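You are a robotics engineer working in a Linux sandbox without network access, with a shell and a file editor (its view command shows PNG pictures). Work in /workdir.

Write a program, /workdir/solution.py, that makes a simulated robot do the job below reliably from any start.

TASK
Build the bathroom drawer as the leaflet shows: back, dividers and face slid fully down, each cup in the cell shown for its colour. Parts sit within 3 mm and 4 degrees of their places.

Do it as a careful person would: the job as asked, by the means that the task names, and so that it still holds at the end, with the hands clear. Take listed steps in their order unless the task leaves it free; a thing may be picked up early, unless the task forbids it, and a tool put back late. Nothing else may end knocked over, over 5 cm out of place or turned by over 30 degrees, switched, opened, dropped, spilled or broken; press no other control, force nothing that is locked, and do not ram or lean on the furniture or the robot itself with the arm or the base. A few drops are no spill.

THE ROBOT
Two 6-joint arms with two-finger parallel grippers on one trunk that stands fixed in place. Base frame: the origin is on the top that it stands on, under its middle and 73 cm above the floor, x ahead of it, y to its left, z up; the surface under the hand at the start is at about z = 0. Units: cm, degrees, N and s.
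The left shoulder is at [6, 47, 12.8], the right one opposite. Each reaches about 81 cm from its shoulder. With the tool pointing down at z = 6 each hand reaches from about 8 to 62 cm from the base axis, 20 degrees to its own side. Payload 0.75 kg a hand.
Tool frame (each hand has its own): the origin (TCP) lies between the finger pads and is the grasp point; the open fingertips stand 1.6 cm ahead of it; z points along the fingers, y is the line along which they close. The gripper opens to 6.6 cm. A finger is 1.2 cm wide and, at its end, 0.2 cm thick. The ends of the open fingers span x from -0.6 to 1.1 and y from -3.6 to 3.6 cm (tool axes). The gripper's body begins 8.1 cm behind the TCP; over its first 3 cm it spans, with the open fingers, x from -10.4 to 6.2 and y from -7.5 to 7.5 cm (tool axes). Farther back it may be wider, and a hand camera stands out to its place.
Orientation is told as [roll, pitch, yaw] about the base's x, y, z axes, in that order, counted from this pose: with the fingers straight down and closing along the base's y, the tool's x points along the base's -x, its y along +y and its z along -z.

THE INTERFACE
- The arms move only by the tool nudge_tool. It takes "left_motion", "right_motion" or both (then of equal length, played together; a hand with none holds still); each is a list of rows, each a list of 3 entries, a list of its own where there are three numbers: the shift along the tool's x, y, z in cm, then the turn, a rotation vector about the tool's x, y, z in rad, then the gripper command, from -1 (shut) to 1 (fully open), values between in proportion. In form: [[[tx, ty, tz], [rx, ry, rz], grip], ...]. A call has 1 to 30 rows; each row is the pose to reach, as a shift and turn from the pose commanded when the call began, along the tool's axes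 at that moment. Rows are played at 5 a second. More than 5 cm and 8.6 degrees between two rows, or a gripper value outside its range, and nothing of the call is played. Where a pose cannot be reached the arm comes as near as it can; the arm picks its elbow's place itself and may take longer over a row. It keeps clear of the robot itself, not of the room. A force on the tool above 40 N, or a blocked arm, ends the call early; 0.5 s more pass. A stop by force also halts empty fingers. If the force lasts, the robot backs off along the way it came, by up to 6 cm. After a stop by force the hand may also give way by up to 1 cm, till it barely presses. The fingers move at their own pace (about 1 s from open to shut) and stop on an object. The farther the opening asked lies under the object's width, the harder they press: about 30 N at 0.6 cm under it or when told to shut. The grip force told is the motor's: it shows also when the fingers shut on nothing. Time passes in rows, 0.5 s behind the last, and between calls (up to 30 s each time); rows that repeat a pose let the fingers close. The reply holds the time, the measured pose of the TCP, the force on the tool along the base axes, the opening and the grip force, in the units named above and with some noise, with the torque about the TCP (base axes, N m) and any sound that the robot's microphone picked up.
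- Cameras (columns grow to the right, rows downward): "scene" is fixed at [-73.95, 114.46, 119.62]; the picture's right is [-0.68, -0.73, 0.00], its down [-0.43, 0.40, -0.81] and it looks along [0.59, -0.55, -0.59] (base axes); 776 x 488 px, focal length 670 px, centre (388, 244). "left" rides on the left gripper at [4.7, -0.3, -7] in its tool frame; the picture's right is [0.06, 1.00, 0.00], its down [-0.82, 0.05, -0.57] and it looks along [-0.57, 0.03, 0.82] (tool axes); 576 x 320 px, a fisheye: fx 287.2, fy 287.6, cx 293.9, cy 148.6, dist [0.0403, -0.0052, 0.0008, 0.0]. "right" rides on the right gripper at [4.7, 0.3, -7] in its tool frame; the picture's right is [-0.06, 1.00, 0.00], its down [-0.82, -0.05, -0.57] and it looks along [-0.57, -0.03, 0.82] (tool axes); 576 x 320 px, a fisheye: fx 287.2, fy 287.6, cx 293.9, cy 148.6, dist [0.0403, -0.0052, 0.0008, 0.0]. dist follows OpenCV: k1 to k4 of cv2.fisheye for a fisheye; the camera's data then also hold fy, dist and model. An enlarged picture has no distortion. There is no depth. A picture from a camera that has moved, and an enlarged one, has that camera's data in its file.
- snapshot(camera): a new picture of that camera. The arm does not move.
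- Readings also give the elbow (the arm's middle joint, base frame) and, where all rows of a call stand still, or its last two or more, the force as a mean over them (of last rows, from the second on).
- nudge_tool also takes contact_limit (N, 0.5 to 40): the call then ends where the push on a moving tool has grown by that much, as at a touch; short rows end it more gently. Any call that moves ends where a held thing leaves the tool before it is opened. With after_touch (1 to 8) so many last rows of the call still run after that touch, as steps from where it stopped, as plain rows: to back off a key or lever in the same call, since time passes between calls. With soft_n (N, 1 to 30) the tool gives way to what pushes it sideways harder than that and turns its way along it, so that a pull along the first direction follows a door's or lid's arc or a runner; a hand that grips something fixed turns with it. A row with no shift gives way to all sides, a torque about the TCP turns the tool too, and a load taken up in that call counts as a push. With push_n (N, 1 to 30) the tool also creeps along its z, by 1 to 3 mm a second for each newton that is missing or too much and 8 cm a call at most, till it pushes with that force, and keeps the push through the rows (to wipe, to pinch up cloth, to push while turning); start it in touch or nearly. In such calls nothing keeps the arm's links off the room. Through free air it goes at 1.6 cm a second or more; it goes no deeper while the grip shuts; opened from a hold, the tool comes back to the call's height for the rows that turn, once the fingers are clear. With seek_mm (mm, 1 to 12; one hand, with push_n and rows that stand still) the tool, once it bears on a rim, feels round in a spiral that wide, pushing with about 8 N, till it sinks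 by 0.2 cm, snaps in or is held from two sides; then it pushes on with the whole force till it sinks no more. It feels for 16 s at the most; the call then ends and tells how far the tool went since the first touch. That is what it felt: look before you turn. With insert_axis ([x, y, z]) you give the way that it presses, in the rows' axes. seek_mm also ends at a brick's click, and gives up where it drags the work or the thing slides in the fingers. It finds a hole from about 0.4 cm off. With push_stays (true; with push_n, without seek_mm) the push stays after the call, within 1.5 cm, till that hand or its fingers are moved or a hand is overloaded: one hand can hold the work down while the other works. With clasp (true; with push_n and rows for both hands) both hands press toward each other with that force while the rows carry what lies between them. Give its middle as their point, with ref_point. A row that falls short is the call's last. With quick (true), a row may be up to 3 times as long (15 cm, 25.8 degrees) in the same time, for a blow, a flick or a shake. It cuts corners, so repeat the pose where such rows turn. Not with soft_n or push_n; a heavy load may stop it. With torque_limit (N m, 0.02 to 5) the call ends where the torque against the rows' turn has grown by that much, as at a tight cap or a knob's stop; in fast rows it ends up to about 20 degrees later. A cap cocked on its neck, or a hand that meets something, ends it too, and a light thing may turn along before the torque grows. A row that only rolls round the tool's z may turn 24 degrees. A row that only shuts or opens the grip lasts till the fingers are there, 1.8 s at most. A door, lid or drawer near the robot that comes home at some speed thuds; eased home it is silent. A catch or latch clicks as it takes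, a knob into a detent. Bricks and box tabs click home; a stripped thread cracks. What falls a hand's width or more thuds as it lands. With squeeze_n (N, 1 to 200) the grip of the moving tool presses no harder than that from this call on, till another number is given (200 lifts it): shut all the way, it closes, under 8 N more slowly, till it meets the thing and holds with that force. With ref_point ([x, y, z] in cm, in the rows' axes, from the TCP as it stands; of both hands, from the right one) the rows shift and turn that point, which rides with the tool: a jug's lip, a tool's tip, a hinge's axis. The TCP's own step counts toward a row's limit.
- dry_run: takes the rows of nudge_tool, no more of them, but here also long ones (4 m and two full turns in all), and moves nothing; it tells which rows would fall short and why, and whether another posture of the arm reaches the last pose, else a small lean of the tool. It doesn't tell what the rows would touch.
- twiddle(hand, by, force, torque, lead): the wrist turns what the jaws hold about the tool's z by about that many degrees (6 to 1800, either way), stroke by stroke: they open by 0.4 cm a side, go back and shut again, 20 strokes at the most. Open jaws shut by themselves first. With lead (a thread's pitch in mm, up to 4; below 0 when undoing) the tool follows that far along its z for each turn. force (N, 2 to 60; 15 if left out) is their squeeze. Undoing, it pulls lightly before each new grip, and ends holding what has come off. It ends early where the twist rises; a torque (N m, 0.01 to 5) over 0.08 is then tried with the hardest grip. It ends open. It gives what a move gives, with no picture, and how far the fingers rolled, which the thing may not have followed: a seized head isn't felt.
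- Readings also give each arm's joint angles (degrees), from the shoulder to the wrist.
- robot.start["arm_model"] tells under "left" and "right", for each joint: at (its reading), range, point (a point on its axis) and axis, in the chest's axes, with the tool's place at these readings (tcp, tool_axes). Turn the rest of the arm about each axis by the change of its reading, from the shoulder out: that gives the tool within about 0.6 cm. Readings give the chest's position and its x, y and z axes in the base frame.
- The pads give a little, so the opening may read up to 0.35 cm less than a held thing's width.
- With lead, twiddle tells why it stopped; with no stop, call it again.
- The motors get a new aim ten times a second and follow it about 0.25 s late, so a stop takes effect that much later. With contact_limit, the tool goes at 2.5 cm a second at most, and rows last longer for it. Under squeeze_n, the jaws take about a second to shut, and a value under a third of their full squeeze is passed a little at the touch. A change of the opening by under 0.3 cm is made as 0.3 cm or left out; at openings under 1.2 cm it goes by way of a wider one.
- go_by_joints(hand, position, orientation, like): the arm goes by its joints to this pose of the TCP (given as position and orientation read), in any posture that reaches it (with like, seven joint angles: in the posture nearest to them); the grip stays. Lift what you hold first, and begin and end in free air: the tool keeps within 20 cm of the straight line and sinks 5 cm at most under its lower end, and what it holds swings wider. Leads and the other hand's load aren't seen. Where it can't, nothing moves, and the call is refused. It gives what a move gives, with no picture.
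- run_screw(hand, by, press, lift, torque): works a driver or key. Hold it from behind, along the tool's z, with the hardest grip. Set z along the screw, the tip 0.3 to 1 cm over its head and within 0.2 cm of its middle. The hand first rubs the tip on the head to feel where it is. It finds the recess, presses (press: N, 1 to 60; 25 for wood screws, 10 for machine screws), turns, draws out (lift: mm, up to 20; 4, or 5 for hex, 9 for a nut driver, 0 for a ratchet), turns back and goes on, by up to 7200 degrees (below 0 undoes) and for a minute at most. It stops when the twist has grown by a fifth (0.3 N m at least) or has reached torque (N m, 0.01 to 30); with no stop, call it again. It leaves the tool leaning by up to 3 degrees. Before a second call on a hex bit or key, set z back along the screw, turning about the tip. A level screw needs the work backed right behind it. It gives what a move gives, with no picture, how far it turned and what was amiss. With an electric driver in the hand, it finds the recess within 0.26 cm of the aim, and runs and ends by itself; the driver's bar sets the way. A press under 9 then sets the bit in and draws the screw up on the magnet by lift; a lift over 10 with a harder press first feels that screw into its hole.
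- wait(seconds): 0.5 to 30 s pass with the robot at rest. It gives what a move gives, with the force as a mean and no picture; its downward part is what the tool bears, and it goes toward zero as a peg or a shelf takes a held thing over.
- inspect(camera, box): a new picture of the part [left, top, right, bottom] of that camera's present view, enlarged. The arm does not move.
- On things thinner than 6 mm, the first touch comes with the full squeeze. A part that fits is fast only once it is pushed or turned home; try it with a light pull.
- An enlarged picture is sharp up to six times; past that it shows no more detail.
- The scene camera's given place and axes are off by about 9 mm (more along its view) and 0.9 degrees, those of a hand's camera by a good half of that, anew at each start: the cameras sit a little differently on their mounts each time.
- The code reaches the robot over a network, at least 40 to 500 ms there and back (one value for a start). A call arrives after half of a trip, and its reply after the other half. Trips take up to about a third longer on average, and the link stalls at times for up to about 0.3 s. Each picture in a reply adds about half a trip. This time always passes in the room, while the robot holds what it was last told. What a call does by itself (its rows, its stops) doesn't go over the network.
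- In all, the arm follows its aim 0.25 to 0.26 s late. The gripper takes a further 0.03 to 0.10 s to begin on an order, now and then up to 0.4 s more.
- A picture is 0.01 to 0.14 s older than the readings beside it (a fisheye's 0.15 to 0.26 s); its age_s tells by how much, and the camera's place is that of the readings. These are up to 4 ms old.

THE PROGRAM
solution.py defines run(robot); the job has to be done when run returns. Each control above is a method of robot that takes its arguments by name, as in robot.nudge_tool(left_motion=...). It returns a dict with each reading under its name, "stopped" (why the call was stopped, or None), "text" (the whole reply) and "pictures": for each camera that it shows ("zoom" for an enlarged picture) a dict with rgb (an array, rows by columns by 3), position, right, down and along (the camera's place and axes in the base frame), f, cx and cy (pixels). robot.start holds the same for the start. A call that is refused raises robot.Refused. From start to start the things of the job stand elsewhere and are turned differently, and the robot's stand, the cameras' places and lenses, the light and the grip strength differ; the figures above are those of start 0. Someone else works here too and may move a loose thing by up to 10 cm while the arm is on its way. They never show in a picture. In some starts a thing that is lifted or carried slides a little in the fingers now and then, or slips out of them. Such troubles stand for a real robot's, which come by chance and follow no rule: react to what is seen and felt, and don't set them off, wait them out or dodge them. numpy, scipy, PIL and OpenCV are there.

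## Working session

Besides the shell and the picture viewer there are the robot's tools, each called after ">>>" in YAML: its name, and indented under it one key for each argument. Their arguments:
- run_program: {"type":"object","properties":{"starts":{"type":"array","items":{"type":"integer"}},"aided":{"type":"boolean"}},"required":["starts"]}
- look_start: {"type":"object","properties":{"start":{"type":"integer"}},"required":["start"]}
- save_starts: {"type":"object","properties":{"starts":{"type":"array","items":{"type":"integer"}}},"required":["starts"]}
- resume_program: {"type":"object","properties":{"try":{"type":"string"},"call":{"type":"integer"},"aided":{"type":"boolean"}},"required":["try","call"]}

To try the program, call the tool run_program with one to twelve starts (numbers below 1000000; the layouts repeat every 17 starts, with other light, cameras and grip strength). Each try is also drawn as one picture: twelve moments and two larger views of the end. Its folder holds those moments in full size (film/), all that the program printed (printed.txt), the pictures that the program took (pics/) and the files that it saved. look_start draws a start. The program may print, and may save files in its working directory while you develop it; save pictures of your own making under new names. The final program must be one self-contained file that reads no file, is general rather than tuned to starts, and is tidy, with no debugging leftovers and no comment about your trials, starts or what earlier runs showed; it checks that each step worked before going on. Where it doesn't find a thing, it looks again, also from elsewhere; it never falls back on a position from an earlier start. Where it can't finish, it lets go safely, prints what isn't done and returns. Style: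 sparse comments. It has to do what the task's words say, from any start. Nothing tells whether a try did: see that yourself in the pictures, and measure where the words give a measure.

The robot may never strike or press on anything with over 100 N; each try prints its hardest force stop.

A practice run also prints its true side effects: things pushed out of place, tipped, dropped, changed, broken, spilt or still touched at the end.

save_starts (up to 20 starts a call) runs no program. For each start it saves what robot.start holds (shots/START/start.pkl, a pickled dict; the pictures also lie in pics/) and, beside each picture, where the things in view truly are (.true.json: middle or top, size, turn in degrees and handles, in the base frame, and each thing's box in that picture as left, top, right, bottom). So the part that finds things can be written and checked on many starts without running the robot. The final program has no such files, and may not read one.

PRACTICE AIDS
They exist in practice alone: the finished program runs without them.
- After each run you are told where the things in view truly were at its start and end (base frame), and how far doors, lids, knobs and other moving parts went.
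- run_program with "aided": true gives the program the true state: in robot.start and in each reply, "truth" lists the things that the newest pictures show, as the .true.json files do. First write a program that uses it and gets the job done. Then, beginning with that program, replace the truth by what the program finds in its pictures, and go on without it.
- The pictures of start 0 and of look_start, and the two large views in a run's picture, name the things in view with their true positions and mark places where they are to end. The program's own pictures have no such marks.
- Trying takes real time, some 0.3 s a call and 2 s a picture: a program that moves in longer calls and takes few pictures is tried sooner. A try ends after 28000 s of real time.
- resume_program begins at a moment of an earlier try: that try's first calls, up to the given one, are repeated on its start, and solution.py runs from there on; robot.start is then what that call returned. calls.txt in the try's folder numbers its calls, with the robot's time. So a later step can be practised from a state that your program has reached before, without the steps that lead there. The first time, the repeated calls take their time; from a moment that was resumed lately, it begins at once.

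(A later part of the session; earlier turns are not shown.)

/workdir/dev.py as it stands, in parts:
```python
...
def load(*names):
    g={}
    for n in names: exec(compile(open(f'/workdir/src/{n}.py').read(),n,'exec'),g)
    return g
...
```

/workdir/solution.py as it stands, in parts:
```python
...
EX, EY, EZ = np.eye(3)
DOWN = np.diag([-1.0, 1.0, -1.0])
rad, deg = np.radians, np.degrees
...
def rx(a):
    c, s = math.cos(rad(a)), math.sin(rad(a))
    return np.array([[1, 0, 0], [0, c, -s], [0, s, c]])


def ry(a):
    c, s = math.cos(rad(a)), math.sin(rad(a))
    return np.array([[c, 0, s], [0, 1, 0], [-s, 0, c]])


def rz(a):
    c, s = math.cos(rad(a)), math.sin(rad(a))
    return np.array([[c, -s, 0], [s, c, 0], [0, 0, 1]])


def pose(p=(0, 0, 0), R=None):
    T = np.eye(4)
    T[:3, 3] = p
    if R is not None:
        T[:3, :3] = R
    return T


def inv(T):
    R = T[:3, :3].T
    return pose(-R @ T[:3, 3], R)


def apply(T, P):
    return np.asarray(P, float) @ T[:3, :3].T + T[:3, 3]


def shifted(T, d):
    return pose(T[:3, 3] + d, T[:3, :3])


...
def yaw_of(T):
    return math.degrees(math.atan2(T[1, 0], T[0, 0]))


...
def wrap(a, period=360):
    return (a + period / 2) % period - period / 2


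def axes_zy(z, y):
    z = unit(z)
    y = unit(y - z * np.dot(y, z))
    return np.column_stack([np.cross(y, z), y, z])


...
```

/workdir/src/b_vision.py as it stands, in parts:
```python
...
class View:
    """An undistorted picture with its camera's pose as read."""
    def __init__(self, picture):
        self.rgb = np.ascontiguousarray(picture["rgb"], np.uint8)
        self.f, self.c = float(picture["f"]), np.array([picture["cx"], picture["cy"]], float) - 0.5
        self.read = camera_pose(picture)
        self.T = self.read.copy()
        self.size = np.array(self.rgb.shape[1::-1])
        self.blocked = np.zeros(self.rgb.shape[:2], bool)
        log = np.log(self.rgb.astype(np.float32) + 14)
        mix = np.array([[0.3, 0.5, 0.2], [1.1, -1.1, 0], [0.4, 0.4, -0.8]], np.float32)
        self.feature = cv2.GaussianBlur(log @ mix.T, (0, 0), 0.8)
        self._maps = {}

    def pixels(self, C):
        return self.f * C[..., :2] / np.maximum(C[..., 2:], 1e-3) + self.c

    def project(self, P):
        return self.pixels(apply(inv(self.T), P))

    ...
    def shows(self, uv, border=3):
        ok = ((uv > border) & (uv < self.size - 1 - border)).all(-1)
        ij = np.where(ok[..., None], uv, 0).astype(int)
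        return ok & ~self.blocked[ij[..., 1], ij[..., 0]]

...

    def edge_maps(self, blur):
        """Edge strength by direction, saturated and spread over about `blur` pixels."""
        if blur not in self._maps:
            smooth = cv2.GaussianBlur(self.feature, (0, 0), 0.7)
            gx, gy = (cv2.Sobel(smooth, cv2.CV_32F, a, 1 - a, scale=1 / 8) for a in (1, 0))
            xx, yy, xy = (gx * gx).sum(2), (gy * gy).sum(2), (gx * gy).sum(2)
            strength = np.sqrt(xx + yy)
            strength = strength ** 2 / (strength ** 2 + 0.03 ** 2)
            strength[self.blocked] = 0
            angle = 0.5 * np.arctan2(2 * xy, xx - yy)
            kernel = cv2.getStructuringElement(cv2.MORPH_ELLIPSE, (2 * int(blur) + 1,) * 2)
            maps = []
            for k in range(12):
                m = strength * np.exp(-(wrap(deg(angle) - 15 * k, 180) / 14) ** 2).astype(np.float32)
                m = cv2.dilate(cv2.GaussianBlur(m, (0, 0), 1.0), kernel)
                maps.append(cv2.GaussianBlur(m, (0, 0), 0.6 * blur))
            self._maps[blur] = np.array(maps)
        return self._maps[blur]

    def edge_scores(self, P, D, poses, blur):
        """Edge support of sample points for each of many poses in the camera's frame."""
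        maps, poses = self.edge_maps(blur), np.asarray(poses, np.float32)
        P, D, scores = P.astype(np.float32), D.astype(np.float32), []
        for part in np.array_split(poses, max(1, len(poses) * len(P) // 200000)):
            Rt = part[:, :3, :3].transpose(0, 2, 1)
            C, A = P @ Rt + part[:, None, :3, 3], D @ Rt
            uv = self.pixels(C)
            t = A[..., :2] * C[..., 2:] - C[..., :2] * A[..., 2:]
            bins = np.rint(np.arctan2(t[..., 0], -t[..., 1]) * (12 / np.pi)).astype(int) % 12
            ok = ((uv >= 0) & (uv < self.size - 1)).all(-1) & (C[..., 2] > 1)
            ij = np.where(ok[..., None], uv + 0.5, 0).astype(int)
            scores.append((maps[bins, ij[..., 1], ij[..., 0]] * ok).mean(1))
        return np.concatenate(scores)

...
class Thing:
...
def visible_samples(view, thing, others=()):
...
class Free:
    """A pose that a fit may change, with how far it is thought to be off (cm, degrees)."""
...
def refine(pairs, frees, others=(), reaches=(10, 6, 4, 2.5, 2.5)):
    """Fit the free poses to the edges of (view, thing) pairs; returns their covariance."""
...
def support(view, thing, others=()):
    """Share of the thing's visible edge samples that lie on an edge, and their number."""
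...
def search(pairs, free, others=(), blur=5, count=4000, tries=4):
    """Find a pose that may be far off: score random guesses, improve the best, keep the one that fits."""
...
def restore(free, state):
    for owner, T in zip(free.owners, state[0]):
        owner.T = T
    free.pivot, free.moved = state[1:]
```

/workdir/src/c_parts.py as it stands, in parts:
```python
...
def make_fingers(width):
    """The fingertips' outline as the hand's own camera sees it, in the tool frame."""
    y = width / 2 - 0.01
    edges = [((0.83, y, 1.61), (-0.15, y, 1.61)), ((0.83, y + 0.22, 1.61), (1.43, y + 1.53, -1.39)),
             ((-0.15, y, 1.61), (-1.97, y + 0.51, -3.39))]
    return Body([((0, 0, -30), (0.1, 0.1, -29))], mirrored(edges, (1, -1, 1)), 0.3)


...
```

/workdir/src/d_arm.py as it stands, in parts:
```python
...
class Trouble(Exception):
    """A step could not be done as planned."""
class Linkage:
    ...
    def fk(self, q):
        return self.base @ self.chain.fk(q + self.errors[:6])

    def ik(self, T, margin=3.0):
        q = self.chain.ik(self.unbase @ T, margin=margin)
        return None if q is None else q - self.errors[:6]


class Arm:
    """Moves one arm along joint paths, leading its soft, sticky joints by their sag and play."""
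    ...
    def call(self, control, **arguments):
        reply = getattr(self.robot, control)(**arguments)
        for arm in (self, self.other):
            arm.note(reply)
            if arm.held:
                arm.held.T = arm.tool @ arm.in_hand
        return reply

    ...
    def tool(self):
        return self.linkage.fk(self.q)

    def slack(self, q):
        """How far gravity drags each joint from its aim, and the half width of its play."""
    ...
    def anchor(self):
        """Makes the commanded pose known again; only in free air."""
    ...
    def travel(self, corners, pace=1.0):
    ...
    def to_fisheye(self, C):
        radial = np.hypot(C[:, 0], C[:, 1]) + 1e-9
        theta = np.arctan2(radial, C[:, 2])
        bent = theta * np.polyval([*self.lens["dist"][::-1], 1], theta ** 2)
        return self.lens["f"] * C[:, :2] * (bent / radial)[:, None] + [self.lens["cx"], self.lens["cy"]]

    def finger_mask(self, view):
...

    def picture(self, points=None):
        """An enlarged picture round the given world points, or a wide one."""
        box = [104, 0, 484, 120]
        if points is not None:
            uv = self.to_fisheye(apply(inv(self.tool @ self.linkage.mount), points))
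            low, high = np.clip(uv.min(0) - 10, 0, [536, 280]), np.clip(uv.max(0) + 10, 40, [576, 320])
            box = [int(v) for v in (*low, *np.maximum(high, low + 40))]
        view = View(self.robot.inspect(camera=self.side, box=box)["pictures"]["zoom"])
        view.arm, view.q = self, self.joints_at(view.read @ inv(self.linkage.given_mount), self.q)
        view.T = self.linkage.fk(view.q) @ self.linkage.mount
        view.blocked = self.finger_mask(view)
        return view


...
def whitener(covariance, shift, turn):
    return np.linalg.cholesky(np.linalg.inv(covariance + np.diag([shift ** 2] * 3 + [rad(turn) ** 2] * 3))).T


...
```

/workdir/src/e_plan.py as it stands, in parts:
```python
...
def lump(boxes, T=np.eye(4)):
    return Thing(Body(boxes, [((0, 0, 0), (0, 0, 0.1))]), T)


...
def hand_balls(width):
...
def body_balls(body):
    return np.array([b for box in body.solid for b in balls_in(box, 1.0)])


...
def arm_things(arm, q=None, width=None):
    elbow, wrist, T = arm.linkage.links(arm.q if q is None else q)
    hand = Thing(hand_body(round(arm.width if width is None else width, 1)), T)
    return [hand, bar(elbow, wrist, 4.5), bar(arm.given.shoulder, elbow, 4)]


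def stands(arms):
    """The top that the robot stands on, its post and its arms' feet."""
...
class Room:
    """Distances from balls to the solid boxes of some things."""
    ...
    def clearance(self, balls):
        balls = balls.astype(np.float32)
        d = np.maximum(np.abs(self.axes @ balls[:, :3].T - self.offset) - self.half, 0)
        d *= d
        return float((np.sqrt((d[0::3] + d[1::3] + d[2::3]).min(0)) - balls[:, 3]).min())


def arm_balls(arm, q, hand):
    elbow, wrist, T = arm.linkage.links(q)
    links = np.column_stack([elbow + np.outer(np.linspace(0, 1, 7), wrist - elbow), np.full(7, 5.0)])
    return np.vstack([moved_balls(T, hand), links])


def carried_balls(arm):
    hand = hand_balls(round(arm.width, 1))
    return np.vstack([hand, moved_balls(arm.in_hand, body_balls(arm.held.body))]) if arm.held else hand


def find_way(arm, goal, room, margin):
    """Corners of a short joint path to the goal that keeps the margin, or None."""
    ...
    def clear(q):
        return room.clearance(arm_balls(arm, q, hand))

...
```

```bash
cd /workdir && python - <<'E'
s=open('src/d_arm.py').read()
a=s.index("    def picture(self"); b=s.index("        view = View(self.robot.inspect")
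s=s[:a]+'''    def picture(self, points=None):
        """An enlarged picture round the given world points, or a wide one."""
        uv = np.array([[-0.8, -0.4], [0.8, -0.3]])
        if points is not None:
            C = apply(inv(self.tool @ self.linkage.mount), points)
            uv = np.clip(C[:, :2] / np.maximum(C[:, 2:], 1), [-1, -1.1], [1, 0.6])
        middle = np.maximum((uv.min(0) + uv.max(0)) / 2, [-1, -0.42])
        half = max(np.abs(uv - middle).max() + 0.06, 0.2)
        strip = self.to_fisheye(np.array([[middle[0] + s * half, middle[1], 1] for s in (-1, 0, 1)]))
        box = np.clip([strip.min(0) - [0, 12], strip.max(0) + [0, 12]], 0, [576, 320]).astype(int).ravel().tolist()
'''+s[b:]
open('src/d_arm.py','w').write(s)

s=open('src/b_vision.py').read()
a=s.index("    def edge_maps"); b=s.index("    def edge_scores")
s=s[:a]+'''    def edge_maps(self, blur):
        """Edge strength by direction, saturated and spread over about `blur` pixels."""
        if blur not in self.maps:
            smooth = cv2.GaussianBlur(self.feature, (0, 0), 0.7)
            gx, gy = (cv2.Sobel(smooth, cv2.CV_32F, a, 1 - a, scale=1 / 8) for a in (1, 0))
            xx, yy, xy = (gx * gx).sum(2), (gy * gy).sum(2), (gx * gy).sum(2)
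            strength = (xx + yy) / (xx + yy + 0.03 ** 2) * 255
            strength[self.blocked | self.explained] = 0
            angle = (deg(0.5 * np.arctan2(2 * xy, xx - yy)) % 180).astype(np.uint8)
            kernel = cv2.getStructuringElement(cv2.MORPH_ELLIPSE, (2 * int(blur) + 1,) * 2)
            maps = []
            for k in range(12):
                near = np.exp(-(wrap(np.arange(256) + 0.5 - 15 * k, 180) / 14) ** 2).astype(np.float32)
                m = cv2.GaussianBlur(strength * cv2.LUT(angle, near), (0, 0), 1.0).astype(np.uint8)
                maps.append(cv2.GaussianBlur(cv2.dilate(m, kernel), (0, 0), 0.6 * blur))
            self.maps[blur] = np.array(maps)
        return self.maps[blur]

'''+s[b:]
s=s.replace("scores.append((maps[bins, ij[..., 1], ij[..., 0]] * ok).mean(1))","scores.append((maps[bins, ij[..., 1], ij[..., 0]] * ok).mean(1) / 255)")
s=s.replace("        self._maps = {}\n","        self.explained, self.maps = self.blocked.copy(), {}\n")
s+='''

def explain(view, things):
    """Leaves the edges of known things out of later searches in this picture."""
    mask = np.zeros(view.blocked.shape, np.uint8)
    for thing in things:
        keep = visible_samples(view, thing, things)
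        P, D = apply(thing.T, thing.body.points[keep]), 0.3 * thing.body.along[keep] @ thing.T[:3, :3].T
        ends = np.stack([view.project(P - D), view.project(P + D)], 1)
        cv2.polylines(mask, list(np.rint(ends).astype(np.int32)), False, 1, 5)
    view.explained, view.maps = mask > 0, {}


def sweep(views, body, rests, spots, blur=6, samples=70):
    """Edge evidence for a body in each resting pose (rows) with its middle over each spot (columns)."""
    total, weight = np.zeros((2, len(rests), len(spots)))
    tiles = np.unique(np.floor(spots[:, :2] / 14), axis=0, return_inverse=True)[1].ravel()
    for tile in np.unique(tiles):
        here = np.flatnonzero(tiles == tile)
        for k, rest in enumerate(rests):
            poses = np.tile(rest, (len(here), 1, 1))
            poses[:, :3, 3] += spots[here]
            middles = apply(rest, body.middle) + spots[here]
            for view in views:
                seen = view.shows(view.project(middles), 15)
                if not seen.any():
                    continue
                keep = visible_samples(view, Thing(body, shifted(rest, spots[here[seen]].mean(0))))
                if len(keep) < 20:
                    continue
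                keep = keep[np.linspace(0, len(keep) - 1, samples).astype(int)]
                total[k, here[seen]] += view.edge_scores(body.points[keep], body.along[keep],
                                                         inv(view.T) @ poses[seen], blur)
                weight[k, here[seen]] += 1
    return total / (weight + 0.4)


def resting(body, R):
    """The body turned by R, lying on z = 0 with its middle over the origin."""
    corners = np.array([c for box in body.solid for c in itertools.product(*zip(*box))]) @ R.T
    return pose([*-(R @ body.middle)[:2], -corners[:, 2].min()], R)


def grid(xs, ys, step):
    return np.array([(x, y, 0) for x in np.arange(*xs, step) for y in np.arange(*ys, step)], float)


def fit_of(views, thing, others):
    shares = np.array([support(view, thing, others) for view in views])
    return float(shares[:, 0] @ shares[:, 1] / max(shares[:, 1].sum(), 0.3 * len(thing.body.points)))
'''
open('src/b_vision.py','w').write(s)
E
cat > src/f_scene.py <<'E'


# ---------------------------------------------------------------- looking round

def level(T, z):
    return pose([T[0, 3], T[1, 3], z], rz(yaw_of(T)))


def sliding(owners, pivot, shift, turn):
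    return Free(owners, pivot, [shift, shift, 1e-3], [1e-3, 1e-3, turn])


class Scene:
    """What is known of the work top, and the moves that take the cameras round it."""

    def __init__(self, robot):
        self.left, self.right = self.arms = Arm(robot, "left"), Arm(robot, "right")
        self.left.other, self.right.other = self.right, self.left
        self.stands = stands(self.arms)
        self.rng = np.random.default_rng(0)
        self.unseen = [lump([((8, -70, 0), (70, 70, 13)), ((47, -70, 0), (70, 70, 29))])]
        self.things, self.views = [], []
        self.board = self.shell = None

    def obstacles(self, arm, without=()):
        things = [t for t in self.things if t is not arm.held and t not in without]
        return [self.stands] + self.unseen + things + arm_things(arm.other)

    def in_sight(self, arm):
        return self.things + arm_things(arm.other)

    def go(self, arm, q, margin=2.5, pace=1.0):
        if not arm.anchored:
            arm.anchor()
        way = find_way(arm, q, Room(self.obstacles(arm)), margin)
        if way is None:
            raise Trouble(f"no free way for the {arm.side} arm")
        stopped = arm.travel(way, pace)
        if stopped:
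            raise Trouble(f"the {arm.side} arm was stopped: {stopped}")

    def park(self, arm):
        side = np.sign(arm.given.shoulder[1])
        self.go(arm, arm.linkage.ik(pose([24, 34 * side, 30], rz(-35 * side) @ DOWN)), 3)

    def viewpoints(self, arm, target, distance, steep, count=200, margin=3.0, also=()):
        """Free arm postures whose camera has the target in the clear part of its view."""
        room, hand = Room(self.obstacles(arm) + list(also)), carried_balls(arm)
        found = []
        for _ in range(20 * count):
            around, roll = self.rng.uniform(0, 360, 2)
            toward = -(rz(around) @ ry(-self.rng.uniform(*steep)))[:, 0]
            R = axes_zy(toward, rz(roll) @ EX + 0.01 * EZ) @ rx(-self.rng.uniform(15, 22))
            camera = pose(target - toward * self.rng.uniform(*distance), R)
            q = arm.linkage.ik(camera @ inv(arm.linkage.mount), 7)
            if q is not None and abs(q[3]) < 120 and room.clearance(arm_balls(arm, q, hand)) > margin:
                found.append((q, camera))
                if len(found) == count:
                    break
        return found

    def wide_look(self, arm, target, first=False):
        """A wide picture from a posture unlike the earlier ones, so that it also tells about the arm."""
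        options = self.viewpoints(arm, target, (38, 44) if first else (27, 36), (65, 90) if first else (48, 88), 40, 4.5)
        if not options:
            return None
        earlier = [v.q for v in self.views if v.arm is arm]
        if first:
            q = max(options, key=lambda o: abs(o[1][1, 0]) - np.abs(o[0] - arm.q).max() / 300)[0]
        else:
            def novelty(option):
                apart = np.abs(np.array(earlier + [arm.q]) - option[0]) / [25, 30, 30, 45, 30, 90]
                return np.minimum(apart, 1).sum(1).min() - np.abs(option[0] - arm.q).max() / 150
            q = max(options, key=novelty)[0]
        self.go(arm, q, 4)
        arm.call("wait", seconds=0.5)
        return arm.picture()

    def find_mount(self, arm, view):
        """Where the camera sits on the hand, from the fingertips that it sees."""
        placed = view.T
        view.T, view.blocked = arm.linkage.given_mount, np.zeros_like(view.blocked)
        pairs, free = [(view, Thing(make_fingers(arm.width), np.eye(4)))], Free(view, view.T[:3, 3], 0.55, 0.5)
        fit = search(pairs, free, blur=6, count=5000)
        found = view.T, whitener(refine(pairs, [free], (), (3, 2.5)), 0.03, 0.05)
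        view.T, view.maps = placed, {}
        if fit < 0.6:
            return False
        self.mounts[arm] = found
        return True

    def find_board(self, view):
        board = Thing(BOARD, pose([31, 0, 0]), "board")
        kit = [board] + [Thing(body, board.T @ pose([x, y, BOARD_TOP]), name) for name, body, (x, y) in RACKS]
        tries = []
        for y in (-8, -4, 0, 4, 8):
            free = Free(kit, view.T[:3, 3], [1.2, 2, 1], [2, 2.5, 4])
            start = [t.T for t in kit], free.pivot, free.moved
            for thing in kit:
                thing.T = shifted(thing.T, y * EY)
            tries.append((search([(view, t) for t in kit], free, kit, 8, 8000, 3), board.T))
            restore(free, start)
        fit, found = max(tries, key=lambda t: t[0])
        if fit < 0.36:
            return False
        move = level(found, 0) @ inv(board.T)
        for thing in kit:
            thing.T = move @ thing.T
        view.T = board.T @ inv(found) @ view.T
        self.board, self.things = board, kit
        return True

    def register(self, view, doubt):
        """Finds the camera's true pose from the kit's edges."""
        others = self.in_sight(view.arm)
        free = Free(view, view.arm.tool[:3, 3], 0.3 + 0.4 * doubt, 0.6 + 2.2 * doubt)
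        view.fit = search([(view, t) for t in self.things], free, others, 8, int(2500 + 7000 * doubt ** 2))
        view.others, view.maps = arm_things(view.arm.other), {}
        return view.fit > 0.36

    def adjust(self):
        """Refits cameras and things together, then the arms to the cameras."""
        loose = [t for t in self.things if t.body in (SHELL, FACE) and fit_of(self.views, t, self.things) > 0.45]
        pairs = [(v, t) for v in self.views for t in self.things if t.body not in (FACE, CUP, LEAFLET) or t in loose]
        frees = [Free(v, v.T[:3, 3], 1, 2) for v in self.views] + [sliding(t, t.middle, 0.5, 2) for t in loose]
        covariance = refine(pairs, frees, self.things, (4, 2.5, 2.5))
        for k, view in enumerate(self.views):
            view.weight = whitener(3 * covariance[6 * k:6 * k + 6, 6 * k:6 * k + 6], 0.03, 0.07)
        self.calibrate()

    def calibrate(self):
        frame, misfit = calibrate(self.arms, self.views, self.mounts)
        for owner in self.things + self.views:
            owner.T = frame @ owner.T
        return misfit

    def find_shell(self, views):
        rests = [shifted(resting(SHELL, rz(a)), BOARD_TOP * EZ) for a in range(0, 360, 5)]
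        x, y, _ = self.board.T[:3, 3]
        spots = grid((x - 18, x + 16), (y - 16, y + 16), 1.0)
        known = [t for t in self.things if t is not self.shell]
        scores, found = sweep(views, SHELL, rests, spots, 7, 90), []
        for _ in range(6):
            k, n = np.unravel_index(scores.argmax(), scores.shape)
            shell = Thing(SHELL, shifted(rests[k], spots[n]), "shell")
            refine([(v, shell) for v in views], [sliding(shell, shell.middle, 1.5, 5)], known, (12, 9, 6, 4, 2.5))
            found.append((fit_of(views, shell, known), shell.T))
            scores[np.ix_(np.abs(wrap(5 * (np.arange(72) - k))) < 12, np.linalg.norm(spots - spots[n], axis=1) < 2.5)] = 0
        fit, T = max(found, key=lambda f: f[0])
        if fit < 0.4:
            return False
        if self.shell is None:
            self.shell = Thing(SHELL, T, "shell")
            self.things.append(self.shell)
        self.shell.T = T
        return True

    def survey(self):
        self.mounts = {}
        for arm in self.arms:
            self.park(arm)
        spots = {self.left: [(0, 8), (-8, 24), (4, 30), (0, 2), (-12, 36), (-10, 12), (2, 16)],
                 self.right: [(0, -8), (0, -28), (-4, -36), (0, -2), (4, -30), (-8, -14), (2, -16)]}
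        for arm in self.right, self.left:
            taken = 0
            for x, y in spots[arm] * 2:
                target = apply(self.board.T if self.board else pose([31, 0, 0]), [x, y, 3])
                view = self.wide_look(arm, target, taken == 0)
                if view is None:
                    continue
                if arm not in self.mounts and self.find_mount(arm, view):
                    self.calibrate()
                    view.T = arm.linkage.fk(view.q) @ arm.linkage.mount
                view.blocked = arm.finger_mask(view)
                doubt = 0.2 if self.board is None else (1.5, 1.2, 1, 0.7, 0.5)[min(taken, 4)]
                if (self.board or self.find_board(view)) and self.register(view, doubt):
                    self.views.append(view)
                    taken += 1
                    if self.shell is None:
                        self.find_shell(self.views[-3:])
                    self.adjust()
                if taken == len(spots[arm]):
                    break
            if taken < 4 or arm not in self.mounts:
                raise Trouble(f"the {arm.side} camera does not show the kit")
            self.park(arm)
E
cat > exp/harness.py <<'E'


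# ---- development harness: records every call
import pickle, time as _time
class Recorder:
    def __init__(s, robot):
        s._r=robot; s.start=robot.start; s.Refused=robot.Refused; s.log=[]; s.t0=_time.time()
    def __getattr__(s,name):
        def f(**kw):
            try: r=getattr(s._r,name)(**kw)
            except s.Refused as e:
                s.log.append((name,kw,e.args)); print('REFUSED',name,str(e)[:150]); raise
            q=dict(r); q['pictures']={k:{a:(b if a!='rgb' else cv2.imencode('.png',b,[cv2.IMWRITE_PNG_COMPRESSION,1])[1]) for a,b in p.items()} for k,p in (r.get('pictures') or {}).items()}
            s.log.append((name,kw,q)); return r
        return f
    def save(s,extra=None): pickle.dump((s.start,s.log,extra),open('rec.pkl','wb'))
_run=run
def run(robot):
    global REC
    REC=Recorder(robot); EXTRA.clear()
    try: _run(REC)
    finally:
        REC.save(EXTRA); print('calls',len(REC.log),'pics',sum(c[0]=='inspect' for c in REC.log),'real',round(_time.time()-REC.t0),'cpu',round(_time.process_time()))
EXTRA={}
E
cat > exp/e5.py <<'E'

def run(robot):
    np.set_printoptions(precision=2,suppress=True,linewidth=170)
    s=Scene(robot)
    try: s.survey()
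    finally:
        EXTRA['views']=[(v.arm.side,v.read,v.T,v.q,[(t.body.boxes,t.T) for t in v.others]) for v in s.views]
        EXTRA['things']=[(t.name,t.T) for t in s.things]; EXTRA['errors']={a.side:a.linkage.errors for a in s.arms}
    print('fit',np.array([v.fit for v in s.views])); print('misfit',s.calibrate())
    print('board',s.board.T[:2,3],round(yaw_of(s.board.T),2),'shell',apply(s.shell.T,[0,10.05,0])[:2],round(yaw_of(s.shell.T),1))
E
cat > build.py <<'E'
import sys,glob
parts=sorted(glob.glob('/workdir/src/*.py'))
args=sys.argv[1:]
if args and args[0].startswith('-'): parts=[p for p in parts if p.split('/')[-1][0]<=args[0][1]]; args=args[1:]
open('/workdir/solution.py','w').write(''.join(open(p).read() for p in parts+[f'/workdir/exp/{a}.py' for a in args]))
E
python build.py e5 harness && python -m py_compile solution.py && python - <<'E'
# offline smoke test with a kinematic fake robot
import sys,pickle,time; sys.path.insert(0,'/workdir')
from dev import *
g=load('a_geom','b_vision','c_parts','d_arm','e_plan','f_scene'); globals().update(g)
class R: start=pickle.load(open('shots/5/start.pkl','rb'))
s=Scene(R); a=s.left; print(a.q,a.slack(a.q),len(hand_balls(6.6)),len(body_balls(FACE)),len(body_balls(LONG)))
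t=time.time(); o=s.viewpoints(a,np.array([31,8,3.]),(38,44),(65,90),40,4.5); print(len(o),time.time()-t)
t=time.time(); o=s.viewpoints(a,np.array([19,40,3.]),(27,36),(48,88),40,4.5); print(len(o),time.time()-t)
room=Room(s.obstacles(a))
for q,_ in o[:8]:
    t=time.time(); w=find_way(a,q,room,4); print(len(w),round(time.time()-t,3))
E
```

```text
[ 36.084 -12.071  90.73   -0.016 102.34   35.976] (array([ 0.   ,  0.535,  0.547, -0.   , -0.005,  0.   ]), array([0.28 , 0.573, 0.639, 0.1  , 0.14 , 0.5  ])) 102 152 168
40 0.016947507858276367
40 0.012223958969116211
1 0.001
1 0.001
1 0.001
1 0.001
1 0.001
1 0.002
1 0.001
1 0.001
```

>>> run_program:
  starts: [0,3]

```text
start 0: the program ran to its end; ended at 121 s after 50 calls; force stops 0; side effects: none; picture: runs/007_start0/film.png
truly, at the start (base frame, cm): drawer shell middle [26.2, 1.2, 4.7], turned 80.0 degrees; drawer back middle [31.5, -24.8, 4.4], turned 0.0 degrees; long divider middle [31.5, -16.0, 3.5], turned 0.0 degrees; long divider middle [31.5, -20.3, 3.5], turned 0.0 degrees; short divider middle [33.5, 23.0, 3.5], turned 0.0 degrees; short divider middle [33.5, 27.0, 3.5], turned 0.0 degrees; short divider middle [33.5, 31.0, 3.5], turned 0.0 degrees; square cup middle [24.0, 44.5, 4.0], turned 149.0 degrees; square cup middle [11.2, 20.2, 2.5], turned -177.0 degrees; square cup middle [36.0, 40.3, 4.3], turned -154.0 degrees; square cup middle [17.7, 27.6, 4.3], turned -13.0 degrees; bathroom drawer face middle [27.2, -40.0, 2.3], turned -26.0 degrees; drawer kit board middle [31.5, 4.0, 1.4], turned -90.0 degrees; leaflet middle [56.8, 42.0, 13.3], turned -90.0 degrees
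truly, at the end (base frame, cm): drawer shell middle [26.2, 1.2, 4.7], turned 80.0 degrees; drawer back middle [31.5, -24.8, 4.4], turned 0.0 degrees; long divider middle [31.5, -16.0, 3.5], turned 0.0 degrees; long divider middle [31.5, -20.3, 3.5], turned 0.0 degrees; short divider middle [33.5, 23.0, 3.5], turned 0.0 degrees; short divider middle [33.5, 27.0, 3.5], turned 0.0 degrees; short divider middle [33.5, 31.0, 3.5], turned 0.0 degrees; square cup middle [24.0, 44.5, 4.0], turned 149.0 degrees; square cup middle [11.2, 20.2, 2.5], turned -177.0 degrees; square cup middle [36.0, 40.3, 4.3], turned -154.0 degrees; square cup middle [17.7, 27.6, 4.3], turned -13.0 degrees; bathroom drawer face middle [27.2, -40.0, 2.3], turned -26.0 degrees; leaflet middle [56.8, 42.0, 13.3], turned -90.0 degrees; drawer kit board middle [31.5, 4.0, 1.4], turned -90.0 degrees
fit [0.69 0.62 0.6  0.73 0.63 0.66 0.71 0.71 0.75 0.77 0.7  0.75 0.68 0.72]
misfit [0.38 0.59 0.33 0.41 0.46 0.86 0.68 0.26 0.18 0.35 0.23 0.27 0.27 0.62 0.91 0.87]
board [31.27  3.77] -0.25 shell [26.08  1.49] 80.3
calls 50 pics 14 real 135 cpu 25

start 3: the program ran to its end; ended at 141 s after 50 calls; force stops 0; side effects: none; picture: runs/007_start3/film.png
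truly, at the start (base frame, cm): drawer shell middle [25.5, -2.8, 4.7], turned 164.0 degrees; drawer back middle [31.5, -34.8, 4.4], turned 0.0 degrees; long divider middle [31.5, -26.0, 3.5], turned 0.0 degrees; long divider middle [31.5, -30.3, 3.5], turned 0.0 degrees; short divider middle [33.5, 13.0, 3.5], turned 0.0 degrees; short divider middle [33.5, 17.0, 3.5], turned 0.0 degrees; short divider middle [33.5, 21.0, 3.5], turned 0.0 degrees; square cup middle [17.3, 17.0, 4.3], turned -6.0 degrees; square cup middle [18.4, 38.9, 2.5], turned -18.0 degrees; square cup middle [42.9, 28.5, 4.3], turned -90.0 degrees; square cup middle [27.7, 28.5, 4.3], turned -90.0 degrees; bathroom drawer face middle [34.5, -44.4, 6.0], turned 0.0 degrees; leaflet middle [56.8, 32.0, 13.3], turned -90.0 degrees; drawer kit board middle [31.5, -6.0, 1.4], turned -90.0 degrees
truly, at the end (base frame, cm): drawer shell middle [25.5, -2.8, 4.7], turned 164.0 degrees; drawer back middle [31.5, -34.8, 4.4], turned 0.0 degrees; long divider middle [31.5, -26.0, 3.5], turned 0.0 degrees; long divider middle [31.5, -30.3, 3.5], turned 0.0 degrees; short divider middle [33.5, 13.0, 3.5], turned 0.0 degrees; short divider middle [33.5, 17.0, 3.5], turned 0.0 degrees; short divider middle [33.5, 21.0, 3.5], turned 0.0 degrees; square cup middle [17.3, 17.0, 4.3], turned -6.0 degrees; square cup middle [18.4, 38.9, 2.5], turned -18.0 degrees; square cup middle [42.9, 28.5, 4.3], turned -90.0 degrees; square cup middle [27.7, 28.5, 4.3], turned -90.0 degrees; bathroom drawer face middle [34.5, -44.4, 6.0], turned 0.0 degrees; leaflet middle [56.8, 32.0, 13.3], turned -90.0 degrees; drawer kit board middle [31.5, -6.0, 1.4], turned -90.0 degrees
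fit [0.75 0.63 0.54 0.81 0.71 0.73 0.69 0.76 0.77 0.76 0.77 0.75 0.79 0.79]
misfit [0.51 0.31 0.36 0.3  0.5  0.43 0.43 0.27 0.17 0.83 0.34 0.86 0.42 0.46 1.06 1.17]
board [31.93 -6.08] -0.22 shell [25.91 -2.82] 163.6
calls 50 pics 14 real 146 cpu 27
```

```bash
cd /workdir; head -30 runs/007_start0/calls.txt
```

```text
1 0.8 s go_by_joints
2 3.4 s nudge_tool
3 4.2 s go_by_joints
4 7.6 s nudge_tool
5 10.6 s nudge_tool
6 11.7 s wait
7 11.8 s inspect
8 22.2 s nudge_tool
9 23.3 s wait
10 23.4 s inspect
11 27.7 s nudge_tool
12 28.8 s wait
13 28.9 s inspect
14 36.6 s nudge_tool
15 37.7 s wait
16 37.8 s inspect
17 43.1 s nudge_tool
18 44.1 s wait
19 44.2 s inspect
20 49.4 s nudge_tool
21 50.4 s wait
22 50.5 s inspect
23 54.8 s nudge_tool
24 55.9 s wait
25 55.9 s inspect
26 64.1 s nudge_tool
27 66.9 s nudge_tool
28 68.0 s wait
29 68.1 s inspect
30 75.0 s nudge_tool
```

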